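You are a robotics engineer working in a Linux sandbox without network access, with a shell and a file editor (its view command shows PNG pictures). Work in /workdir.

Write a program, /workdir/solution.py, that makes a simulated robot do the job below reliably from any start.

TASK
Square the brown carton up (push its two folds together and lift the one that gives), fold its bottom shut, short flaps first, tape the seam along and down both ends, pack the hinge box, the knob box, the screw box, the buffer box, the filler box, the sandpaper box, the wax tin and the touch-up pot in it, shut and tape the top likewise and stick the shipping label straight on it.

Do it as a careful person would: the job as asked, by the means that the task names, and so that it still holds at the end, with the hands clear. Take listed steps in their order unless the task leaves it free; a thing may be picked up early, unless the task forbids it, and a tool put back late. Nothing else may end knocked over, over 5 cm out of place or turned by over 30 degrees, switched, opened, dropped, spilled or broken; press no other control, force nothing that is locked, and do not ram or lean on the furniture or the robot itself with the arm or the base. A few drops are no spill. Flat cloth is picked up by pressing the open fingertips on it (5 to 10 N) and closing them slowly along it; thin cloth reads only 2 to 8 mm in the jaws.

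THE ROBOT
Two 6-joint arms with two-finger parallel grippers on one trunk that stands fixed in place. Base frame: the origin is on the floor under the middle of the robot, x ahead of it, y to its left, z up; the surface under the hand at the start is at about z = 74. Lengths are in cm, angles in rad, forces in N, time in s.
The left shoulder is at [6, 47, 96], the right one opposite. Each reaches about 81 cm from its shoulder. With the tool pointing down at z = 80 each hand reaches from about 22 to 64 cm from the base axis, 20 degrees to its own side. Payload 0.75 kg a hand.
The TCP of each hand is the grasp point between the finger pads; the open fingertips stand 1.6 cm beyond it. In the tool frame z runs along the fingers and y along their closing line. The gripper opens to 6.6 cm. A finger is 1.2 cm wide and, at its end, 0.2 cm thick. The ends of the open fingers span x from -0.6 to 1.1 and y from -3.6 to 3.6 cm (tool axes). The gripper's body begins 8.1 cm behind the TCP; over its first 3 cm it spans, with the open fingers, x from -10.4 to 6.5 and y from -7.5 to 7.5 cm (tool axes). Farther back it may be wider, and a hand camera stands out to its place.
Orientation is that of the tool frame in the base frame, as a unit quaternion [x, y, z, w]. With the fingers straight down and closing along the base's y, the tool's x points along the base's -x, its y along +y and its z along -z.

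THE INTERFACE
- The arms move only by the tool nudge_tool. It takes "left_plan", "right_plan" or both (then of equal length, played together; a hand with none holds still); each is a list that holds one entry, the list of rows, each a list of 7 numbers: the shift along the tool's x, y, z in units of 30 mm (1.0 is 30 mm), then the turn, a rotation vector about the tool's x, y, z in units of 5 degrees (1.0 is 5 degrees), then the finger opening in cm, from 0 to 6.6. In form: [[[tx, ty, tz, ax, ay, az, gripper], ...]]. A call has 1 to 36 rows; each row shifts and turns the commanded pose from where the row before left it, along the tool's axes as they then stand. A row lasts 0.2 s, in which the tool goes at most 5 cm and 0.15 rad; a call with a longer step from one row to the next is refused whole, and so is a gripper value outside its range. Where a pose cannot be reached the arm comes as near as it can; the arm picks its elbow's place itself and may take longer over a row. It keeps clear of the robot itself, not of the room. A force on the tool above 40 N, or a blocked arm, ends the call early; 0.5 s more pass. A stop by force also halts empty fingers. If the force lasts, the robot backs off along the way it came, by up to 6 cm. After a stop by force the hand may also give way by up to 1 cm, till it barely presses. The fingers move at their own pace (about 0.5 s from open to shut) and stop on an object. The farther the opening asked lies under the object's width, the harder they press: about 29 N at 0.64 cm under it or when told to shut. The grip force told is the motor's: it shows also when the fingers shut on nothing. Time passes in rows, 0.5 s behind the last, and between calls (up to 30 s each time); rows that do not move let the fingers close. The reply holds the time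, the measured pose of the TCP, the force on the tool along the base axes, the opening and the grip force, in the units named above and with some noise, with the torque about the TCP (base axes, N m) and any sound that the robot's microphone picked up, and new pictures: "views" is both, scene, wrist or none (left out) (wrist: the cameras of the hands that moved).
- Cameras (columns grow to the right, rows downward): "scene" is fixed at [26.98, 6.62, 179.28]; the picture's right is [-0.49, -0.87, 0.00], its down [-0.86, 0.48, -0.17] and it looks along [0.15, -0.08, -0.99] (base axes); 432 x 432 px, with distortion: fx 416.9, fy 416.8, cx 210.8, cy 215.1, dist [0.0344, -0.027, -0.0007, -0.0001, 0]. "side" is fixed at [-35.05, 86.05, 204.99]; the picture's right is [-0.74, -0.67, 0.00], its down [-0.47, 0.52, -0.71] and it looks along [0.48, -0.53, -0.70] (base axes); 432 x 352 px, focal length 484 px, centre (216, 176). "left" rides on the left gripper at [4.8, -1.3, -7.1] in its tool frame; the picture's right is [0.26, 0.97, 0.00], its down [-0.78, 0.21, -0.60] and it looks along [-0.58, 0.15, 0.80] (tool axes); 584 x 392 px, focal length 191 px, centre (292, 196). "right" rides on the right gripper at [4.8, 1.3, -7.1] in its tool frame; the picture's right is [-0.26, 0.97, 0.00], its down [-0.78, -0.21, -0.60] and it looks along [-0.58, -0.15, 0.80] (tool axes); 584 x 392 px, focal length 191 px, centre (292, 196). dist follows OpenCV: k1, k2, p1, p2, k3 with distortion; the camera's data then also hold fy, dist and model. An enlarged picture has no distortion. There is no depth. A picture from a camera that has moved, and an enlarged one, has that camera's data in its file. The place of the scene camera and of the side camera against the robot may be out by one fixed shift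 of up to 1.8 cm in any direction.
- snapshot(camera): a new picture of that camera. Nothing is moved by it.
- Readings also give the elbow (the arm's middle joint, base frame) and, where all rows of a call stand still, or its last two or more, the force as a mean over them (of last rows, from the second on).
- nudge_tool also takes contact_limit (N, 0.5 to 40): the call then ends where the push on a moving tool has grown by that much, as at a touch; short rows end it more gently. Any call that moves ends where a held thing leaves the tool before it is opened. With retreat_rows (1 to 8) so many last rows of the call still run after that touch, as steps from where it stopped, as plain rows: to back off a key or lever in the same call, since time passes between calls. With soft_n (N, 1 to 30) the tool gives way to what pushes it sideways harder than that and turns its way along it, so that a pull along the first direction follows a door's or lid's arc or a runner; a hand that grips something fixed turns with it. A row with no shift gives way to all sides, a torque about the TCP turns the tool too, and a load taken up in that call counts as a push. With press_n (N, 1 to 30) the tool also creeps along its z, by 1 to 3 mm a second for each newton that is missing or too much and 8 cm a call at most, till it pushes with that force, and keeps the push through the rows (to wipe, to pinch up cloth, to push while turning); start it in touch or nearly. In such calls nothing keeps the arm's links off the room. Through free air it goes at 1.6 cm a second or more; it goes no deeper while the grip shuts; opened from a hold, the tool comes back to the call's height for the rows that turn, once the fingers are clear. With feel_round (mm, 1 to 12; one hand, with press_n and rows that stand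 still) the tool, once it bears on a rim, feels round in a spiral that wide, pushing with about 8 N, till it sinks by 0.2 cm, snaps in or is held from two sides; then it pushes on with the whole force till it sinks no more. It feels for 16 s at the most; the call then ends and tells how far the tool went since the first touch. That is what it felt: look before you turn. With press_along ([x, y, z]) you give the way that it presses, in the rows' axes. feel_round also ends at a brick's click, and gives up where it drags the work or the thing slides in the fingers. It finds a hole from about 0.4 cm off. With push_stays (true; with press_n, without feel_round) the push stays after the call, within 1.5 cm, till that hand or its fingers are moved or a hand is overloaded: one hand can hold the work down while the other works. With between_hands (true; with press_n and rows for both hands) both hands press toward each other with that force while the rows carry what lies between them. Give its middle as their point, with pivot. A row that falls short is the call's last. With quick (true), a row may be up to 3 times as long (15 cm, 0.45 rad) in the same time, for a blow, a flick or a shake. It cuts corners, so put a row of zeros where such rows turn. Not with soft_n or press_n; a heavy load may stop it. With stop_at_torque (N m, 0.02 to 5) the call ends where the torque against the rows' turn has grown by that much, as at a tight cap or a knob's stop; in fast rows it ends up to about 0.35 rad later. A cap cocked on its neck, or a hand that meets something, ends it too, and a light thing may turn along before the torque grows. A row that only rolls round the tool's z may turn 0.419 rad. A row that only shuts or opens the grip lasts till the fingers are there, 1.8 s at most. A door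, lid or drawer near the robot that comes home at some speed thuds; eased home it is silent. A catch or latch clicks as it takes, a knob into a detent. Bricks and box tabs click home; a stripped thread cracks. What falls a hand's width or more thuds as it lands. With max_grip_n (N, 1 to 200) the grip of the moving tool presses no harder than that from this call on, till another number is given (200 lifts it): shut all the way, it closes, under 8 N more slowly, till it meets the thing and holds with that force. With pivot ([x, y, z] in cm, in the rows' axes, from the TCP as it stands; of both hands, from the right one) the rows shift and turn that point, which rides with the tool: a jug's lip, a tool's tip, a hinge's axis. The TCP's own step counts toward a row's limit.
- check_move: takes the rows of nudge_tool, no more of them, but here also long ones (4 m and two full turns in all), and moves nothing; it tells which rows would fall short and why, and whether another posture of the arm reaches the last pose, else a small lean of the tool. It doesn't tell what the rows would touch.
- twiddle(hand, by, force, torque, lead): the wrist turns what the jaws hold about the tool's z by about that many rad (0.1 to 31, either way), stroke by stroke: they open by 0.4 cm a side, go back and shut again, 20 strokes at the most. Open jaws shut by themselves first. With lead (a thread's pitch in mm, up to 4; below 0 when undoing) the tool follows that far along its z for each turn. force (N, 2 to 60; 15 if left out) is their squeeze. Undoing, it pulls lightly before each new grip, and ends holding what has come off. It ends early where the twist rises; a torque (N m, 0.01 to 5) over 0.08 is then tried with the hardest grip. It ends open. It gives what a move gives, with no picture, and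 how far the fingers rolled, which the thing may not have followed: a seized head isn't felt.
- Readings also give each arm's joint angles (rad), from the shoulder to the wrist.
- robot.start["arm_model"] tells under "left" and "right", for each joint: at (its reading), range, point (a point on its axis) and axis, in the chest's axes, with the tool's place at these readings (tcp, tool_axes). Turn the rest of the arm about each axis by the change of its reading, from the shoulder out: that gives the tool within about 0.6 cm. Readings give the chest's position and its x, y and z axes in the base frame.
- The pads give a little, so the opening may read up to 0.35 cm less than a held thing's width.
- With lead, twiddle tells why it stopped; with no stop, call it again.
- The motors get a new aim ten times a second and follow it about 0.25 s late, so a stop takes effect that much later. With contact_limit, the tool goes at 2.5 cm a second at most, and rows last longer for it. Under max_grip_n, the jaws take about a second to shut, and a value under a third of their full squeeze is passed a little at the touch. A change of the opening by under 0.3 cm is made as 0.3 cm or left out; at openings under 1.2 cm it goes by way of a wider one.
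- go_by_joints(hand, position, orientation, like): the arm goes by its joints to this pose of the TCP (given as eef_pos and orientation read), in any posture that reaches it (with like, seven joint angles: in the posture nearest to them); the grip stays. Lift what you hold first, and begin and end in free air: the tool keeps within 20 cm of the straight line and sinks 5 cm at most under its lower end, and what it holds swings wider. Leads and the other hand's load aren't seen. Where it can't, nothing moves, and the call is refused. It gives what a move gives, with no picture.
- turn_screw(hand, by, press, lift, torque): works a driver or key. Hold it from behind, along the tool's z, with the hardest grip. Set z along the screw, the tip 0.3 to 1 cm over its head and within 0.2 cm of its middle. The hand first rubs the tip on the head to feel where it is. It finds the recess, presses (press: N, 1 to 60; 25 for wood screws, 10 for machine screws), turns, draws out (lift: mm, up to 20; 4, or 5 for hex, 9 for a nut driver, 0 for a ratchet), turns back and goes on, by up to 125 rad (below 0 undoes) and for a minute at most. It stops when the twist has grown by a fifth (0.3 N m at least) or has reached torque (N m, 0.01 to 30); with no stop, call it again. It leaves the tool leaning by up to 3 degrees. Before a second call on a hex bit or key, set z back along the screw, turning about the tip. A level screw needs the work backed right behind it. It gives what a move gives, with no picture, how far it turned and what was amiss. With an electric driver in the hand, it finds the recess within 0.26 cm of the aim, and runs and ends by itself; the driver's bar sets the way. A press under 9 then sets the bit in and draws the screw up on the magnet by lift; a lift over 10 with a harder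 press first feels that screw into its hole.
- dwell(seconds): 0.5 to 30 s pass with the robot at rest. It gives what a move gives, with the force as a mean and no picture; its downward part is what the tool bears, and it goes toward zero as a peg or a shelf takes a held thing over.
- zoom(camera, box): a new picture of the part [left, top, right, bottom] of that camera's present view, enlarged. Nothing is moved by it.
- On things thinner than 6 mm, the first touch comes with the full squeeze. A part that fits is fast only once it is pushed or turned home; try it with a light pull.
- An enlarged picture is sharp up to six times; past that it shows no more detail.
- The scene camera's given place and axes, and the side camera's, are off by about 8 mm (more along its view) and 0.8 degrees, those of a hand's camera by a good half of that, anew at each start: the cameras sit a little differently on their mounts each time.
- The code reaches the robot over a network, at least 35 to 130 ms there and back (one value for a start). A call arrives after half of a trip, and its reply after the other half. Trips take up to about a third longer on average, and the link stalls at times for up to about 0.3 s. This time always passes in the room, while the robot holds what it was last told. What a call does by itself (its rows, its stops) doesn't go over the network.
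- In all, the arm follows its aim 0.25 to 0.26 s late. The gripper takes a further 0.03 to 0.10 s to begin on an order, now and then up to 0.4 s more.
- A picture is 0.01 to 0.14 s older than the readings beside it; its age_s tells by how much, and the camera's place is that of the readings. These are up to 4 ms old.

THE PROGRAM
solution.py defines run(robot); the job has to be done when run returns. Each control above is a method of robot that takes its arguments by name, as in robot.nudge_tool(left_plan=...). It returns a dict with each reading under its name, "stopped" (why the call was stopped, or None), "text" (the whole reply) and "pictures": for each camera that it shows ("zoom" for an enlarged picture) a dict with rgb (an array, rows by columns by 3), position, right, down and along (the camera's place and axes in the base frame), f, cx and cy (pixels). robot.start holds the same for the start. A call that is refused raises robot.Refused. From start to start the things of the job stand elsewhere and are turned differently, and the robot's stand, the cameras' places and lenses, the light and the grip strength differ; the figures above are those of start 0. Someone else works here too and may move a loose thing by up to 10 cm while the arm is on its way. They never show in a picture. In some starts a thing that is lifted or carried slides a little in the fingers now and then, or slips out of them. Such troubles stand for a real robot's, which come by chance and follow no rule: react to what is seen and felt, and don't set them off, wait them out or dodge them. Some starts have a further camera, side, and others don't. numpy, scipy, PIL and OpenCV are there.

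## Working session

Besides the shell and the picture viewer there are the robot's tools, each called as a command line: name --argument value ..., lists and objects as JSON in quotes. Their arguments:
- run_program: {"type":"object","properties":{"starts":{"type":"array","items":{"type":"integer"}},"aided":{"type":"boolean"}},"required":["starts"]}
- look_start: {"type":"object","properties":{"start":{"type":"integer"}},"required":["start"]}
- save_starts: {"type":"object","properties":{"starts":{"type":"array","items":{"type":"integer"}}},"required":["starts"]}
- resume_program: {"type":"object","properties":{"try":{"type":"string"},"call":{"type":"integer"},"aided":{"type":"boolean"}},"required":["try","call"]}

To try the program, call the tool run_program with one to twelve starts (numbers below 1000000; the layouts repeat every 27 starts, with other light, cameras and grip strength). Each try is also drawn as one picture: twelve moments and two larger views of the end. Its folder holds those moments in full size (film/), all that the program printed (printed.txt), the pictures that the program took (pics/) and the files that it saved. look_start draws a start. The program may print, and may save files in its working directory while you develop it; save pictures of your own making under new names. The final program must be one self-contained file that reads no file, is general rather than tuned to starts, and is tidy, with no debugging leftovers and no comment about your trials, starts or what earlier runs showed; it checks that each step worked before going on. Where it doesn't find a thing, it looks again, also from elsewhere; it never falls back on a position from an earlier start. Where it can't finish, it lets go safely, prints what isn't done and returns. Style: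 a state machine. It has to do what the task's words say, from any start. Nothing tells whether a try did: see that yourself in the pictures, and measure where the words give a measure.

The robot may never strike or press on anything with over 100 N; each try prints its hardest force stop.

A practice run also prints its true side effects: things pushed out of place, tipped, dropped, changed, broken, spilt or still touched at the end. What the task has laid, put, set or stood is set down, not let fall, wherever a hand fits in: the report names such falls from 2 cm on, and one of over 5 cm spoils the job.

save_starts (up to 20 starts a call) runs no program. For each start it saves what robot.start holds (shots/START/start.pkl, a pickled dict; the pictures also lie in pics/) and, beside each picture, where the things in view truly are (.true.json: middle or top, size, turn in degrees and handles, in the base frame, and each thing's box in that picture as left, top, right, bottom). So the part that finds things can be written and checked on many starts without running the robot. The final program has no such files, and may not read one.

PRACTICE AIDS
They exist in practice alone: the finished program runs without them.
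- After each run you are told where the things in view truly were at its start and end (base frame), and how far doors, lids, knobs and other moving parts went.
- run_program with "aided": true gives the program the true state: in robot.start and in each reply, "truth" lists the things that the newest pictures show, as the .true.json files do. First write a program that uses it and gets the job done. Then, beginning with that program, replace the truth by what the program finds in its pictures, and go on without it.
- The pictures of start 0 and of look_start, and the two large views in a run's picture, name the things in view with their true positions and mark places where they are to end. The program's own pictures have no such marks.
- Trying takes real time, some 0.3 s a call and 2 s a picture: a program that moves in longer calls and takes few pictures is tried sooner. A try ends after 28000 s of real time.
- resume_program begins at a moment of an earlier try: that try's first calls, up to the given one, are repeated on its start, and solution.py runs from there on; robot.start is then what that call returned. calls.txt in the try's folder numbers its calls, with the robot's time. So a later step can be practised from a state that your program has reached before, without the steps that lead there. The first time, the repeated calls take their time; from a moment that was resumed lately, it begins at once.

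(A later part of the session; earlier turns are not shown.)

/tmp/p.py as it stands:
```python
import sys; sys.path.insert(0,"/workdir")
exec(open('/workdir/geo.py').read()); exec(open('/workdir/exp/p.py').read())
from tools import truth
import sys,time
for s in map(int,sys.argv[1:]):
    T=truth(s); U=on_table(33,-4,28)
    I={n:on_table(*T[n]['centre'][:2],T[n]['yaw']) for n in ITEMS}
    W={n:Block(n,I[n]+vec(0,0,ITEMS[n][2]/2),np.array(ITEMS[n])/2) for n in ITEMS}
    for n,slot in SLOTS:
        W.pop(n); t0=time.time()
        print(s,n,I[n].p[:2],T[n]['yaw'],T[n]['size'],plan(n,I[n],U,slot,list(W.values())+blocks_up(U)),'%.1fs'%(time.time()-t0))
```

View /workdir/v/a.png

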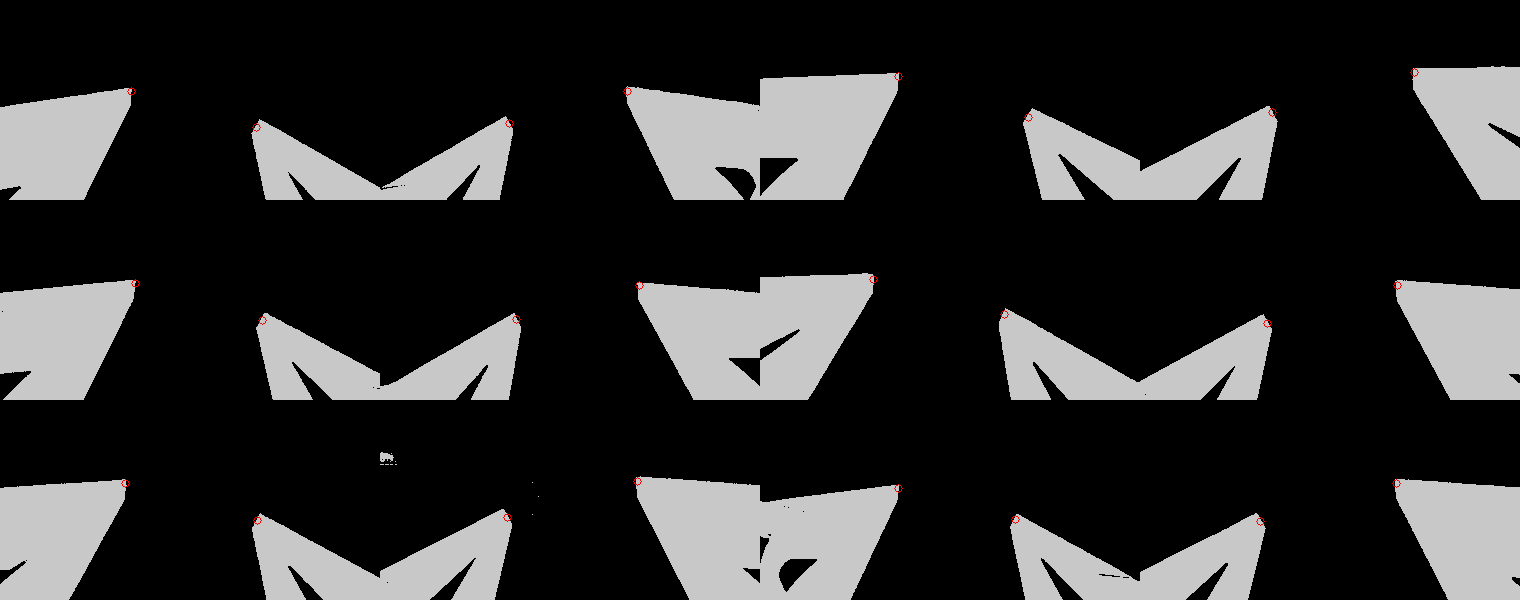

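```bash
cd /workdir && ls && wc -l src/*.py exp/g.py exp/p.py t_cal.py && cat mk.sh && cat src/a_base.py
```

```text
__pycache__
ba.py
cal.py
dry.py
exp
geo.py
h1.py
lag.py
lag2.py
lag3.py
lay.py
lg.py
mk.sh
pics
rect.py
res.py
runs
shots
solution.py
src
start0
t_cal.py
tools.py
v
  376 src/a_base.py
   63 src/b_shapes.py
  116 src/dev.py
   38 src/kin.py
   31 src/x0.py
  134 exp/g.py
   81 exp/p.py
   74 t_cal.py
  913 total
#!/bin/bash
cat src/[a-c]_*.py src/dev.py "$@" > solution.py; python3 -m py_compile solution.py
"""Square up, tape, pack, seal and label the brown carton. Lengths in cm, base frame."""
import re

import cv2
import numpy as np
from scipy.ndimage import map_coordinates
from scipy.spatial.transform import Rotation

LEFT, RIGHT = "left", "right"
SIDE = {LEFT: -1, RIGHT: 1}
TABLE = 74.0
TIP = 1.6
OPEN = 6.6


class Trouble(Exception):
    """A step that could not be done or did not work."""


# ---------------------------------------------------------------- geometry

def vec(*values):
    return np.array(values, float)


EX, EY, EZ = np.eye(3)


def unit(v):
    return np.asarray(v, float) / np.linalg.norm(v)


def turn(axis, degrees):
    return cv2.Rodrigues(unit(axis) * np.radians(degrees))[0]


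def rx(degrees):
    c, s = np.cos(np.radians(degrees)), np.sin(np.radians(degrees))
    return np.array([[1, 0, 0], [0, c, -s], [0, s, c]])


def ry(degrees):
    c, s = np.cos(np.radians(degrees)), np.sin(np.radians(degrees))
    return np.array([[c, 0, s], [0, 1, 0], [-s, 0, c]])


def rz(degrees):
    c, s = np.cos(np.radians(degrees)), np.sin(np.radians(degrees))
    return np.array([[c, -s, 0], [s, c, 0], [0, 0, 1]])


def sind(degrees):
    return np.sin(np.radians(degrees))


def cosd(degrees):
    return np.cos(np.radians(degrees))


def heading(v):
    return np.degrees(np.arctan2(v[1], v[0]))


def wrap(degrees, period=360):
    return (degrees + period / 2) % period - period / 2


def rotvec(R):
    return Rotation.from_matrix(R).as_rotvec()


def from_rotvec(v):
    return cv2.Rodrigues(np.array(v, float))[0]


def axes(z, x):
    """The rotation with this z axis whose x axis is nearest to x."""
    z = unit(z)
    x = unit(np.asarray(x, float) - z * np.dot(x, z))
    return np.c_[x, np.cross(z, x), z]


DOWN = axes(-EZ, -EX)


class Pose:
    def __init__(self, p=(0, 0, 0), R=np.eye(3)):
        self.p, self.R = np.array(p, float), np.array(R, float)

    def __matmul__(self, other):
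        if isinstance(other, Pose):
            return Pose(self.p + self.R @ other.p, self.R @ other.R)
        return np.asarray(other, float) @ self.R.T + self.p

    def __add__(self, shift):
        return Pose(self.p + shift, self.R)

    def inv(self):
        return Pose(-self.R.T @ self.p, self.R.T)

    def ahead(self, cm):
        return self + self.R[:, 2] * cm

    def toward(self, other, part):
        return Pose(self.p + (other.p - self.p) * part, self.R @ from_rotvec(rotvec(self.R.T @ other.R) * part))

    def gap(self, other):
        """Distance in cm and angle in degrees to the other pose."""
        cosine = np.clip((np.trace(self.R.T @ other.R) - 1) / 2, -1, 1)
        return np.linalg.norm(self.p - other.p), np.degrees(np.arccos(cosine))


def tip_at(point, R):
    """The tool pose that has its fingertips at the point."""
    return Pose(point, R).ahead(-TIP)


def on_table(x, y, yaw):
    return Pose((x, y, TABLE), rz(yaw))


# ---------------------------------------------------------------- kinematics (joint angles in degrees)

UPPER_ARM = vec(6, 0, 30)
FOREARM, HAND = 30.0, 20.0
JOINT_LOW = vec(-175, -104, 2, -175, -105, -175)
JOINT_HIGH = vec(175, 70, 178, 175, 126, 175)
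FLANGE = np.array([[0, 0, 1], [0, 1, 0], [-1, 0, 0.0]])


def shoulder(hand):
    return vec(6, -47 * SIDE[hand], 96)


def chain(hand, q):
    """Elbow, wrist and tool pose at these joint angles."""
    s = SIDE[hand]
    upper = rz(s * q[0]) @ ry(q[1])
    fore = upper @ ry(q[2] - 90)
    elbow = shoulder(hand) + upper @ UPPER_ARM
    wrist = elbow + fore[:, 0] * FOREARM
    last = fore @ rx(s * q[3]) @ ry(q[4]) @ rx(s * q[5])
    return elbow, wrist, Pose(wrist + last[:, 0] * HAND, last @ FLANGE)


def forward(hand, q):
    return chain(hand, q)[2]


def postures(hand, pose):
    """Both wrist postures for a tool pose, and how many cm of stretch the arm has to spare."""
    s = SIDE[hand]
    w = pose.p - pose.R[:, 2] * HAND - shoulder(hand)
    d, upper = np.linalg.norm(w), np.linalg.norm(UPPER_ARM)
    bend = np.arctan2(UPPER_ARM[0], UPPER_ARM[2])
    lift = np.arccos(np.clip((upper ** 2 + d * d - FOREARM ** 2) / (2 * upper * d), -1, 1))
    fold = np.arccos(np.clip((d * d - upper ** 2 - FOREARM ** 2) / (2 * upper * FOREARM), -1, 1))
    arm = np.degrees([s * np.arctan2(w[1], w[0]), np.arctan2(np.hypot(w[0], w[1]), w[2]) - lift - bend, fold + bend])
    M = (rz(s * arm[0]) @ ry(arm[1] + arm[2] - 90)).T @ pose.R @ FLANGE.T
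    found = [np.r_[arm, np.degrees([s * np.arctan2(f * M[1, 0], -f * M[2, 0]), f * np.arccos(np.clip(M[0, 0], -1, 1)),
                                    s * np.arctan2(f * M[0, 1], f * M[0, 2])])] for f in (1, -1)]
    return found, upper + FOREARM - d


def inverse(hand, pose, near):
    """The joint angles for a tool pose that continue from `near`."""
    found = [near + wrap(q - near) for q in postures(hand, pose)[0]]
    return min(found, key=lambda q: np.abs(q - near).sum())


def slack(q):
    """Degrees left to the nearest joint limit, the stretched elbow counting as one."""
    return min((q - JOINT_LOW).min(), (JOINT_HIGH - q).min(), q[2] - 28)


def sag_and_friction(hand, q):
    """By how many degrees gravity pulls the joints off their command and friction holds them back."""
    elbow, wrist, tool = chain(hand, q)
    outward = rz(SIDE[hand] * q[0])[:, 0]
    load = (0.5 * elbow + 0.6 * wrist + 0.3 * tool.p - 1.4 * shoulder(hand)) @ outward / 50
    return vec(0, 1.16 * load - 0.4, 0, 0, 0.1, 0), vec(0.15, 0.33 + 0.79 * abs(load), 0.55, 0.3, 0.3, 0.3)


# ---------------------------------------------------------------- motion

class Arm:
    """One arm: its calibration, where it is and what it has been told."""

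    def __init__(self, hand, reading):
        self.hand = hand
        self.offsets = np.zeros(6)
        self.mount = Pose()
        self.way = np.zeros(6)
        self.bias = np.zeros(6)
        self.traits = np.tile(vec(0, 1), (6, 1))
        self.doubt = np.tile(np.diag([0.2, 0.3]) ** 2, (6, 1, 1))
        self.read(reading)
        self.grip = min(OPEN, self.opening)
        self.command = self.reported
        self.aim = self.joints.copy()

    def read(self, reading):
        name = self.hand + "_"
        self.joints = np.degrees(np.array(reading[name + "joint angles"])[[0, 1, 3, 4, 5, 6]])
        self.reported = Pose(reading[name + "eef_pos"], Rotation.from_quat(reading[name + "orientation"]).as_matrix())
        self.opening = reading[name + "opening"]
        self.force = np.array(reading[name + "force"])

    @property
    def q(self):
        return self.joints + self.offsets

    @property
    def pose(self):
        """Where the tool truly is."""
        return forward(self.hand, self.q)

    @property
    def goal(self):
        """Where the tool was last sent."""
        return forward(self.hand, self.aim + self.offsets)

    @property
    def tip(self):
        return self.pose.ahead(TIP).p

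    def lag(self, q):
        """How far the joints rest from their command, given the way they last moved."""
        sag, friction = sag_and_friction(self.hand, q)
        return sag + self.traits[:, 0] - self.way * friction * self.traits[:, 1]

    def learn(self):
        """After a move through free air: refines each joint's sag and friction."""
        friction = sag_and_friction(self.hand, self.joints)[1]
        for j, miss in enumerate(self.joints - self.aim + self.bias):
            if abs(self.way[j]) == 1 and abs(miss) < 1.3:
                row = vec(1, -self.way[j] * friction[j])
                gain = self.doubt[j] @ row / (row @ self.doubt[j] @ row + 0.25 ** 2)
                self.traits[j] += gain * miss
                self.doubt[j] += np.diag([0.04, 0.02]) ** 2 - np.outer(gain, row @ self.doubt[j])

    def resting_command(self):
        """The command under which the arm would rest where it is."""
        return forward(self.hand, self.joints - self.lag(self.joints))

    def commands(self, path):
        """Tool commands that lead the joints along a path of true joint angles, in spite of friction."""
        poses = []
        for q in path:
            q = q - self.offsets
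            self.way = np.clip(self.way + (q - self.aim) / 0.15, -1, 1)
            self.bias *= np.exp(-np.abs(q - self.aim).max() / 25)
            self.aim = q
            poses.append(forward(self.hand, q - self.lag(q) - self.bias))
        return poses


class Motion:
    """Moves one or both hands along paths of true tool poses."""

    def __init__(self, robot):
        self.robot = robot
        self.reply = robot.start
        self.arms = {hand: Arm(hand, robot.start) for hand in SIDE}

    def take(self, reply):
        self.reply = reply
        for arm in self.arms.values():
            arm.read(reply)
        return reply

    def play(self, commands, **options):
        """Sends tool commands row by row; returns why the robot stopped, or None."""
        rows = {hand: [] for hand in commands}
        ends = {hand: [self.arms[hand].command] for hand in commands}
        for step in zip(*commands.values()):
            gaps = [ends[hand][-1].gap(pose) for hand, pose in zip(commands, step)]
            parts = int(max(max(cm / 4.8, angle / 8.3) for cm, angle in gaps)) + 1
            for hand, pose in zip(commands, step):
                first = ends[hand][-1]
                for k in range(1, parts + 1):
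                    ends[hand].append(first.toward(pose, k / parts))
                    change = ends[hand][-2].inv() @ ends[hand][-1]
                    rows[hand].append([*(change.p / 3), *(np.degrees(rotvec(change.R)) / 5), self.arms[hand].grip])
        count = len(next(iter(rows.values())))
        size = -(-count // -(-count // 36))
        for first in range(0, count, size):
            plans = {hand + "_plan": [np.array(rows[hand][first:first + size]).tolist()] for hand in rows}
            reply = self.take(self.robot.nudge_tool(**plans, **options))
            short = re.search(r".*out of reach.*", reply["text"])
            stopped = reply["stopped"] or short and short.group()
            if stopped:
                self.resume(stopped, {hand: poses[first:first + size + 1] for hand, poses in ends.items()})
                return stopped
        for hand in commands:
            self.arms[hand].command = ends[hand][-1]
        return None

    def resume(self, why, ends):
        """Finds where the commands stand after a stop."""
        row = re.search(r"row (\d+)", why)
        for hand, poses in ends.items():
            arm = self.arms[hand]
            k = min(int(row.group(1)), len(poses) - 1) if row else 0
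            arm.command = arm.reported
            if "out of reach" in why:
                arm.command = arm.resting_command() if hand + " hand out of reach" in self.reply["text"] else poses[k]
            elif row and "row's line" in why:
                way = poses[k].p - poses[k - 1].p
                arm.command = poses[k]
                if np.linalg.norm(way) > 0.02:
                    arm.command = poses[k] + unit(way) * (unit(way) @ (arm.reported.p - poses[k].p))
            arm.aim = arm.joints.copy()

    def trace(self, paths, free=True, **options):
        """Follows paths of true joint angles, one row for each entry; `free` if nothing pushes back."""
        joints = np.stack([np.vstack([self.arms[hand].aim + self.arms[hand].offsets, path])
                           for hand, path in paths.items()])
        parts = np.ceil(np.abs(np.diff(joints, axis=1)).max(axis=(0, 2)) / 11 + 1e-6).astype(int)
        stopped = self.play({hand: self.arms[hand].commands(
            [q for a, b, n in zip(path, path[1:], parts) for q in np.linspace(a, b, n + 1)[1:]])
            for hand, path in zip(paths, joints)}, **options)
        if free and not stopped:
            for hand in paths:
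                self.arms[hand].learn()
        return stopped

    def move(self, speed=3.0, spin=7.0, **options):
        """Goes straight through the tool poses given as left= and right=, at `speed` cm a row."""
        legs = {hand: options.pop(hand) for hand in SIDE if hand in options}
        legs = {hand: [self.arms[hand].goal] + ([way] if isinstance(way, Pose) else list(way))
                for hand, way in legs.items()}
        paths = {hand: [self.arms[hand].aim + self.arms[hand].offsets] for hand in legs}
        for k in range(max(map(len, legs.values())) - 1):
            pairs = {hand: (way[min(k, len(way) - 1)], way[min(k + 1, len(way) - 1)]) for hand, way in legs.items()}
            gaps = [a.gap(b) for a, b in pairs.values()]
            count = max(1, int(np.ceil(max(max(cm / speed, angle / spin) for cm, angle in gaps) - 1e-3)))
            for hand, (a, b) in pairs.items():
                for i in range(1, count + 1):
                    paths[hand].append(inverse(hand, a.toward(b, i / count), paths[hand][-1]))
        return self.trace({hand: path[1:] for hand, path in paths.items()}, **options)

    def swing(self, **options):
        """Goes by the joints to the true joint angles given as left= and right=."""
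        goals = {hand: options.pop(hand) for hand in SIDE if hand in options}
        starts = {hand: self.arms[hand].aim + self.arms[hand].offsets for hand in goals}
        count = max(int(np.max(np.abs(goals[hand] - starts[hand]) / vec(4, 4, 5, 7, 7, 8))) + 1 for hand in goals)
        return self.trace({hand: np.linspace(starts[hand], goals[hand], count + 1)[1:] for hand in goals}, **options)

    def settle(self, *hands, within=0.25, tries=3):
        """In free air: takes out what is left between each tool and its goal."""
        for _ in range(tries):
            commands = {}
            for hand in hands:
                arm = self.arms[hand]
                cm, angle = arm.pose.gap(arm.goal)
                error = arm.joints - arm.aim
                if cm > 1.5 or angle > 3:
                    arm.command = arm.resting_command()
                    arm.bias = np.zeros(6)
                elif cm > within or angle > 5 * within:
                    arm.bias = np.clip(arm.bias + 0.8 * error, -2, 2)
                else:
                    continue
                arm.way = np.where(np.abs(error) > 0.3, -0.8 * np.sign(error), arm.way)
                commands[hand] = arm.commands([arm.aim + arm.offsets] * 2)
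            if not commands:
                return
            self.play(commands)

    def jaws(self, rows=3, **options):
        """Sets the finger openings given as left= and right=."""
        hands = [hand for hand in SIDE if hand in options]
        for hand in hands:
            self.arms[hand].grip = options.pop(hand)
        return self.play({hand: [self.arms[hand].command] * rows for hand in hands}, **options)
```

```bash
cd /workdir && cat src/b_shapes.py && cat src/dev.py && cat t_cal.py && cat tools.py && cat dry.py && cat res.py
```

```text
# ---------------------------------------------------------------- shapes

LONG, WIDE, HIGH, FLAP = 12.15, 8.65, 5.05, 8.5


class Block:
    """An upright or tilted box, for keeping clear of it."""

    def __init__(self, name, pose, half):
        self.name, self.pose, self.half = name, pose, np.array(half, float)

    def distance(self, points):
        out = np.abs(self.pose.inv() @ points) - self.half
        return np.linalg.norm(np.maximum(out, 0), axis=-1) + np.minimum(out.max(axis=-1), 0)


def lofted(*sections):
    """Points on a body given by cross-sections (z, x low, x high, y low, y high)."""
    sections = np.array(sections, float)
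    points = []
    for a, b in zip(sections, sections[1:]):
        for z, x0, x1, y0, y1 in np.linspace(a, b, int(np.abs(b - a).max() / 1.2) + 2):
            points += [(x, y, z) for x in np.linspace(x0, x1, int((x1 - x0) / 1.3) + 2)
                       for y in np.linspace(y0, y1, int((y1 - y0) / 1.3) + 2)]
    return np.unique(np.round(points, 2), axis=0)


FINGER = lofted((TIP, -0.4, 0.9, 0, 0.15), (-4, -2.4, 2.6, 0.45, 2.4), (-5.5, -2.9, 2.9, 0.55, 2.6), (-7.5, -2, 2, 0.7, 2.6))
BODY = {"rail": lofted((-7.5, -2, 2, -7.6, 7.6), (-10.3, -2.4, 2.4, -7.6, 7.6)),
        "wrist": lofted((-8.8, -3.9, 3.2, -2.2, 2.2), (-13.6, -3.9, 3, -2.5, 2.5), (-22, -3, 3, -3, 3)),
        "housing": lofted((-9.7, -10.4, -10, -2.3, 2.3), (-11.4, -11.4, -4, -2.3, 2.3),
                          (-12.3, -11.8, -4, -2.3, 2.3), (-14.2, -8.2, -4, -2.3, 2.3)),
        "camera": lofted((-7, 3, 6.1, -2.4, 2.4), (-9.2, 3, 6.1, -2.4, 2.4))}


def fingers(opening):
    one = FINGER + EY * opening / 2
    return np.vstack([one, one * vec(1, -1, 1)])


def flap_pose(top, end, side, degrees):
    """Frame on the hinge of the flap at an end or a side (-1 or 1): z along the flap, x out of its outer face."""
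    hinge = Pose(vec(side * WIDE, end * LONG, 0.3 * abs(side)), rz(heading((side, end))))
    return top @ hinge @ Pose(R=ry(-degrees))


def carton_blocks(top, short=(0, 0), long=(0, 0)):
    """Walls and upper flaps of the squared carton; `top` lies in its mouth with y along the seam."""
    blocks = []
    for (end, side), degrees in zip(((-1, 0), (1, 0), (0, -1), (0, 1)), (*short, *long)):
        width = LONG if side else WIDE - 0.4
        name = f"{'long' if side else 'short'} {end + side:+d}"
        blocks.append(Block("wall " + name, flap_pose(top, end, side, 0).ahead(-HIGH), (0.15, width, HIGH)))
        blocks.append(Block("flap " + name, flap_pose(top, end, side, degrees).ahead(FLAP / 2), (0.15, width, FLAP / 2)))
    return blocks


ROLLER, ROLLER_RADIUS = vec(14.1, -5.15, 0), 1.2
ROLL, ROLL_RADIUS = vec(3.85, 0.7, 0), 5.3
GUN = np.vstack([[ROLL + ROLL_RADIUS * rz(a)[:, 0] + z * EZ for a in range(0, 360, 12) for z in (-2.9, 0, 2.5)],
                 [vec(x, -1.7 + y, z) for x in np.arange(-14.4, -1.5, 1.2) for y in (-1.1, 1.1) for z in (-1.7, 1.7)]])


# ---- development helpers
import pickle, time, os
import sys,types
_mod=types.ModuleType('devmod'); sys.modules['devmod']=_mod
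for _k,_v in list(globals().items()):
    if isinstance(_v,type) and _v.__module__==__name__: _v.__module__='devmod'; setattr(_mod,_k,_v)
np.set_printoptions(precision=2,suppress=True,linewidth=200)
DRY=bool(os.environ.get('DRY'))
LOG=open('log.txt','w',buffering=1)
def say(*a): print(*a,file=LOG)
CAL={2:(vec(-0.74,-0.03,0.66,2.06,-1.1,0.43),vec(0.83,1.08,-0.31,-3.9,-0.82,3.78))}
class Rec:
    def __init__(s,robot):
        s.r=robot; s.start=robot.start; s.Refused=robot.Refused; s.n=0; s.truth={}; s.calls=[]; s.see(robot.start)
    def see(s,r):
        for t in r.get('truth') or []: s.truth[t['name']]=dict(t,n=s.n)
    def __getattr__(s,name):
        f=getattr(s.r,name)
        def g(**k):
            r=f(**k); s.n+=1; s.see(r); return r
        return g
def parts(arm):
    f=fingers(arm.grip); d=dict(BODY,finger=f[f[:,2]<-.5])
    if getattr(arm,'held',None) is not None: d['held']=arm.held
    return d
class DevMotion(Motion):
    world=None
    def trace(s,paths,**o):
        w=[]
        for h,p in paths.items():
            p=np.array(p); sl=[slack(q) for q in p]; k=int(np.argmin(sl))
            if sl[k]<3 or p[:,2].max()>163: w.append('%s slack %.0f at %d/%d q=%s'%(h,sl[k],k,len(p),np.round(p[k])))
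            if np.abs(p[:,4]).min()<12: w.append('%s singular %.0f'%(h,np.abs(p[:,4]).min()))
        if DRY:
            n=len(p); low={}
            for k in range(n):
                W=[Block('slab',Pose((0,0,70)),(15.5,70,13.5)),Block('table',Pose((70,0,70)),(48,100,4))]+(s.world(k/max(n-1,1)) if callable(s.world) else s.world or [])
                pts={}
                for h,a in s.arms.items():
                    P=forward(h,paths[h][k]) if h in paths else a.goal
                    pts[h]={nm:P@x for nm,x in parts(a).items()}
                    if h in paths:
                        for nm,x in pts[h].items():
                            for B in W:
                                d=B.distance(x).min()
                                if d<low.get((h,nm,B.name),(.6,))[0]: low[h,nm,B.name]=(d,k)
                from scipy.spatial import cKDTree
                for nm,x in pts[LEFT].items():
                    for n2,y in pts[RIGHT].items():
                        if np.linalg.norm(x.mean(0)-y.mean(0))<25:
                            d=cKDTree(x).query(y)[0].min()
                            if d<low.get(('hands',nm,n2),(1.5,))[0]: low['hands',nm,n2]=(d,k)
            w+=['%s %s/%s %.1f at %d/%d'%(*key,*v,n) for key,v in low.items()]
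        if w: say('  WARN','; '.join(w))
        return super().trace(paths,**o)
    def play(s,commands,**o):
        if DRY:
            for h in commands:
                a=s.arms[h]; a.joints=a.aim.copy(); a.command=commands[h][-1]; a.reported=forward(h,a.joints); a.opening=a.grip
            s.robot.n+=1; say(s.robot.n,*['%s tip %s q %s'%(h[0],np.round(s.arms[h].tip,1),np.round(s.arms[h].q).astype(int)) for h in commands]); return
        r=super().play(commands,**o)
        t=''
        for h in commands:
            a=s.arms[h]; t+=' %s tip %s err %s F %s g %.2f'%(h[0],np.round(a.tip,1),np.round(a.pose.p-a.goal.p,1),np.round(a.force).astype(int),a.opening)
            s.robot.calls.append(dict(n=s.robot.n,h=h,q=a.joints,qc=inverse(h,a.command,a.joints),aim=a.aim,way=a.way.copy(),F=a.force,g=a.opening,stop=r,bias=a.bias.copy()))
        extra=[l for l in s.reply['text'].split('\n') if not re.match(r'(left|right)_(eef_pos|orientation|force|wrist_torque|opening|gripper_force|joint angles|elbow):|chest|clock|stops so|(left|right) joints allow',l)]
        say(s.robot.n,s.reply['clock'],re.sub(r'\[ +','[',re.sub(' +',' ',t)),*extra)
        s.dump()
        if r and 'row\'s line' not in r and getattr(s,'strict',True): raise Trouble(r)
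        return r
    def dump(s):
        with open('state.pkl','ab') as f: pickle.dump((s.robot.n,{h:dict(vars(a)) for h,a in s.arms.items()},getattr(s,'extra',None)),f)
        pickle.dump(s.robot.calls,open('calls.pkl','wb'))
class _U(pickle.Unpickler):
    def find_class(s,m,n): return globals()[n] if n in globals() and not m.startswith('numpy') else super().find_class(m,n)
def restore(m,run,n):
    f=open('/workdir/runs/%s/state.pkl'%run,'rb'); best=None
    try:
        while 1:
            e=_U(f).load()
            if e[0]<=n: best=e
    except EOFError: pass
    for h,d in best[1].items(): vars(m.arms[h]).update(d)
    m.robot.n=n; m.extra=best[2]
def angles(m):
    t=m.robot.truth; n=m.robot.n
    say('   ',' | '.join('%s %.0f'%(k.replace('brown carton ',''),v['now']) for k,v in sorted(t.items()) if 'now' in v and v['n']==n),
        *['%s %s yaw %s tilt %s'%(k,t[k]['centre'],t[k]['yaw'],t[k]['tilt']) for k in('brown carton','red tape gun') if k in t and t[k]['n']==n])
def look(m,P=None,half=25,cam='scene'):
    if DRY: return
    if cam=='side' and cam not in m.sc: return
    if P is None: r=m.robot.snapshot(camera=cam)
    else:
        sc=m.sc[cam]; q=np.array(P)-sc['position']; d=q@sc['along']; u=sc['cx']+sc['f']*(q@sc['right'])/d; v=sc['cy']+sc['f']*(q@sc['down'])/d; w=sc['f']*half/d
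        H,W=sc['rgb'].shape[:2]; w=min(w,H/2); u=np.clip(u,w,W-w); v=np.clip(v,w,H-w)
        r=m.robot.zoom(camera=cam,box=[int(u-w),int(v-w),int(u+w),int(v+w)])
    angles(m); return r
def begin(robot,start,run=None,n=0):
    m=DevMotion(Rec(robot)); m.sc=pickle.load(open('/workdir/shots/%d/start.pkl'%start,'rb'))['pictures']
    if run:
        restore(m,run,n)
        if not DRY: m.take(robot.start) if 'clock' in robot.start else 0
    else:
        for h,o in zip((LEFT,RIGHT),CAL[start]): m.arms[h].offsets=o
    if DRY: robot.m=m
    return m,m.arms[LEFT],m.arms[RIGHT]
def series(m,key,waits,cam='scene'):
    if DRY: return
    out=[]; clock=m.reply['clock']
    for w in waits:
        if w: clock=m.robot.dwell(seconds=w)['clock']
        r=m.robot.snapshot(camera=cam); clock+=.13
        out.append('%.1f:'%clock+'/'.join('%.0f'%t['now'] for k in key for t in r['truth'] if t['name']=='brown carton '+k))
    say('series',key,*out)
import sys,glob,pickle,time
exec(open('src/a_base.py').read()); exec(open('src/b_shapes.py').read())
from tools import save,mont,truth
np.set_printoptions(precision=2,suppress=True,linewidth=200)
class A:
    def __init__(s,h): s.hand=h; s.offsets=np.zeros(6); s.mount=Pose(); s.flex=np.zeros(2)
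def moments(h,q):
    e,w,t=chain(h,q); o=rz(SIDE[h]*q[0])[:,0]
    return vec((0.5*e+0.6*w+0.3*t.p-1.4*shoulder(h))@o/50,(0.6*w+0.3*t.p-.9*e)@o/25)
class View:
    def __init__(s,arm,p,q,rep):
        s.arm=arm; s.rgb=p['rgb']; s.f=p['f']; s.c=vec(p['cx'],p['cy']); s.q=inverse(arm.hand,rep,q)
        s.seat=rep.inv()@Pose(p['position'],axes(p['along'],p['right'])); s.mom=moments(arm.hand,s.q)
    def place(s):
        a=s.arm; s.pose=forward(a.hand,s.q+a.offsets+np.r_[0,a.flex*s.mom,0,0,0])@s.seat@a.mount; return s.pose
def load(run):
    out,T=pickle.load(open(run+'/survey.pkl','rb')); arms={h:A(h) for h in SIDE}
    return [View(arms[e['h']],e['p'],e['q'],Pose(*e['rep'])) for e in out],arms,T
def fingermask(views):
    g=np.percentile([v.rgb.max(2) for v in views],85,axis=0); return (g<80).astype(np.uint8)
def tips(v,mask):
    out=[]; ys,xs=np.nonzero(cv2.morphologyEx(mask,cv2.MORPH_OPEN,np.ones((2,2)))); P=np.c_[xs,ys]
    for s in(-1,1):
        q=v.seat.inv()@np.array([(1,s*3.4,1.6),(2,s*4.3,-3)]); u=v.c+v.f*q[:,:2]/q[:,2:]; d=unit(u[0]-u[1])
        near=P[np.linalg.norm(P-u[0],axis=1)<35]; k=near@d; out.append(near[k>k.max()-2].mean(0))
    return np.array(out)
def feats(v,mask):
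    k,d=cv2.SIFT_create(contrastThreshold=0.02,enable_precise_upscale=True).detectAndCompute(cv2.cvtColor(v.rgb,cv2.COLOR_RGB2GRAY),1-cv2.dilate(mask,np.ones((13,13))))
    u=np.array([a.pt for a in k])+.5
    return np.c_[(u-v.c)/v.f,np.ones(len(u))],np.sqrt(d/d.sum(1,keepdims=True))
def matches(F):
    M=[]
    for i in range(len(F)):
        for j in range(i):
            D=np.sqrt(np.maximum(2-2*F[i][1]@F[j][1].T,0)); a=D.argmin(1); ds=np.partition(D,1,axis=1)
            for k in np.where((D.argmin(0)[a]==np.arange(len(a)))&(ds[:,0]<.75*ds[:,1]))[0]: M.append((i,j,*F[i][0][k],*F[j][0][a[k]]))
    return np.array(M)
def epi(V,M):
    P=[v.place() for v in V]; C=np.array([p.p for p in P]); R=np.array([p.R for p in P])
    i=M[:,0].astype(int);j=M[:,1].astype(int); a=np.einsum('nij,nj->ni',R[i],M[:,2:5]); b=np.einsum('nij,nj->ni',R[j],M[:,5:8]); t=C[j]-C[i]
    na=np.cross(t,b);nb=np.cross(a,t); e=(a*na).sum(1)
    ga=np.einsum('nij,ni->nj',R[i],na)[:,:2]; gb=np.einsum('nij,ni->nj',R[j],nb)[:,:2]
    return 190*e/np.sqrt((ga**2).sum(1)+(gb**2).sum(1))
def prep(run):
    V,arms,T=load(run); masks={h:fingermask([v for v in V if v.arm.hand==h]) for h in SIDE}
    M=matches([feats(v,masks[v.arm.hand]) for v in V]); tp={h:tips(V[k],masks[h]) for k,h in enumerate(SIDE)}
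    return V,arms,T,masks,M,tp
def calib(V,arms,M,tp=None,flex=0,wm=.3,TIPS=None):
    pri=np.tile(1/np.r_[[2.5]*6,[.35]*3,[.5]*3,[flex+1e-4]*2],2)
    def f(x):
        r=[]
        for k,(a,o) in enumerate(zip(arms.values(),x.reshape(2,-1))):
            a.offsets=o[:6]; a.mount=Pose(o[6:9],from_rotvec(np.radians(o[9:12]))); a.flex=o[12:]
            if tp:
                q=(V[k].seat@a.mount).inv()@(TIPS*vec(1,SIDE[a.hand],1))[::SIDE[a.hand]]; r.append((V[k].c+V[k].f*q[:,:2]/q[:,2:]-tp[a.hand]).ravel()/1.)
        return np.concatenate([epi(V,M),*r,x*pri])
    x=np.zeros(28)
    for c in(20,12,8,5,3,2,1.4,1,.7,.7,.7):
        r=f(x); J=np.array([(f(x+d*1e-4)-r)/1e-4 for d in np.eye(28)]).T
        w=np.ones(len(r)); w[:len(M)]=wm/(1+(r[:len(M)]/c)**2)/max(1,c)
        x=x-np.linalg.solve(J.T@(J*w[:,None]),J.T@(w*r))
    r=f(x); return x,r[:len(M)],r[len(M):-28]
if __name__=='__main__':
    ims=[]
    for run in sorted(glob.glob('runs/072*')):
        t=time.time(); V,arms,T,masks,M,tp=prep(run)
        for flex in(0,1):
            x,r,_=calib(V,arms,M,flex=flex); print(run[5:],len(M),(abs(r)<1).sum(),'%.2f'%np.median(abs(r[abs(r)<2])),x[:14],x[14:],'%.1fs'%(time.time()-t))
        for k,h in enumerate(SIDE):
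            P=V[k].seat@arms[h].mount; d=np.c_[(tp[h]-V[k].c)/V[k].f,[1,1]]@P.R.T
            print('    tips',(P.p+d*((1.6-P.p[2])/d[:,2:])).ravel(),V[k].seat.p,end='')
            im=cv2.cvtColor(masks[h]*200,cv2.COLOR_GRAY2RGB); [cv2.circle(im,tuple(int(a) for a in u),4,(255,0,0)) for u in tp[h]]; ims.append(im[60:260,100:480])
        print()
    save('a',mont(ims,4))
import pickle, json, numpy as np, cv2
from PIL import Image
def st(i): return pickle.load(open(f'shots/{i}/start.pkl','rb'))
def truth(i):
    import glob
    out={}
    for f in sorted(glob.glob(f'shots/{i}/pics/*.true.json')):
        for t in json.load(open(f))['things']: out.setdefault(t['name'],t)
    return out
def save(name,img,s=1):
    if s!=1: img=cv2.resize(img,None,fx=s,fy=s,interpolation=cv2.INTER_CUBIC)
    Image.fromarray(img).save('v/'+name+'.png')
def mont(ims,cols):
    h=max(i.shape[0] for i in ims); w=max(i.shape[1] for i in ims)
    rows=(len(ims)+cols-1)//cols
    M=np.zeros((h*rows,w*cols,3),np.uint8)
    for k,i in enumerate(ims): M[k//cols*h:k//cols*h+i.shape[0],k%cols*w:k%cols*w+i.shape[1]]=i
    return M
import glob, sys, os
def lastrun():
    return sorted(glob.glob('runs/*'))[-1]
def pic(path):
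    d=json.load(open(path[:-4]+'.json')); d={k:(np.array(v) if isinstance(v,list) else v) for k,v in d.items()}
    d['rgb']=np.array(Image.open(path).convert('RGB')); return d
def pics(run,pat='*'): return sorted(glob.glob(f'{run}/pics/{pat}.png'))
def show(paths,cols=3,s=1,name='a'):
    ims=[]
    for p in paths:
        im=np.array(Image.open(p).convert('RGB'))
        if s!=1: im=cv2.resize(im,None,fx=s,fy=s,interpolation=cv2.INTER_AREA if s<1 else cv2.INTER_CUBIC)
        cv2.putText(im,os.path.basename(p)[:-4],(3,14),0,0.5,(255,255,0),1); ims.append(im)
    save(name,mont(ims,cols))
import os,sys,runpy,pickle
os.environ['DRY']='1'
class R:
    start=pickle.load(open('/workdir/shots/%s/start.pkl'%(sys.argv[2] if len(sys.argv)>2 else 2),'rb'))
    class Refused(Exception): pass
    def __getattr__(s,n): return lambda **k: dict(s.start)
os.makedirs('/tmp/dry',exist_ok=True); os.chdir('/tmp/dry')
try: runpy.run_path('/workdir/solution.py')['run'](R())
finally:
    L=open('log.txt').read().split('\n')
    if len(sys.argv)>1 and sys.argv[1]=='v': print('\n'.join(L))
    else: print('\n'.join(l+' -> '+L[i+1] for i,l in enumerate(L) if 'WARN' in l) or 'dry ok',len(L))
from tools import *
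r=max(glob.glob('runs/*'),key=os.path.getmtime) if len(sys.argv)<5 else 'runs/'+sys.argv[4]
os.path.exists('v/a.png') and os.remove('v/a.png'); print(r); print(open(r+'/log.txt').read().replace(' bottom flap',' b').replace(' top flap',' t').replace('brown carton','C').replace('red tape ',''))
ps=[p for p in pics(r,sys.argv[3] if len(sys.argv)>3 else '*') if '/000_' not in p]
if ps: show(ps,int(sys.argv[1]) if len(sys.argv)>1 else 4,float(sys.argv[2]) if len(sys.argv)>2 else 1)
```

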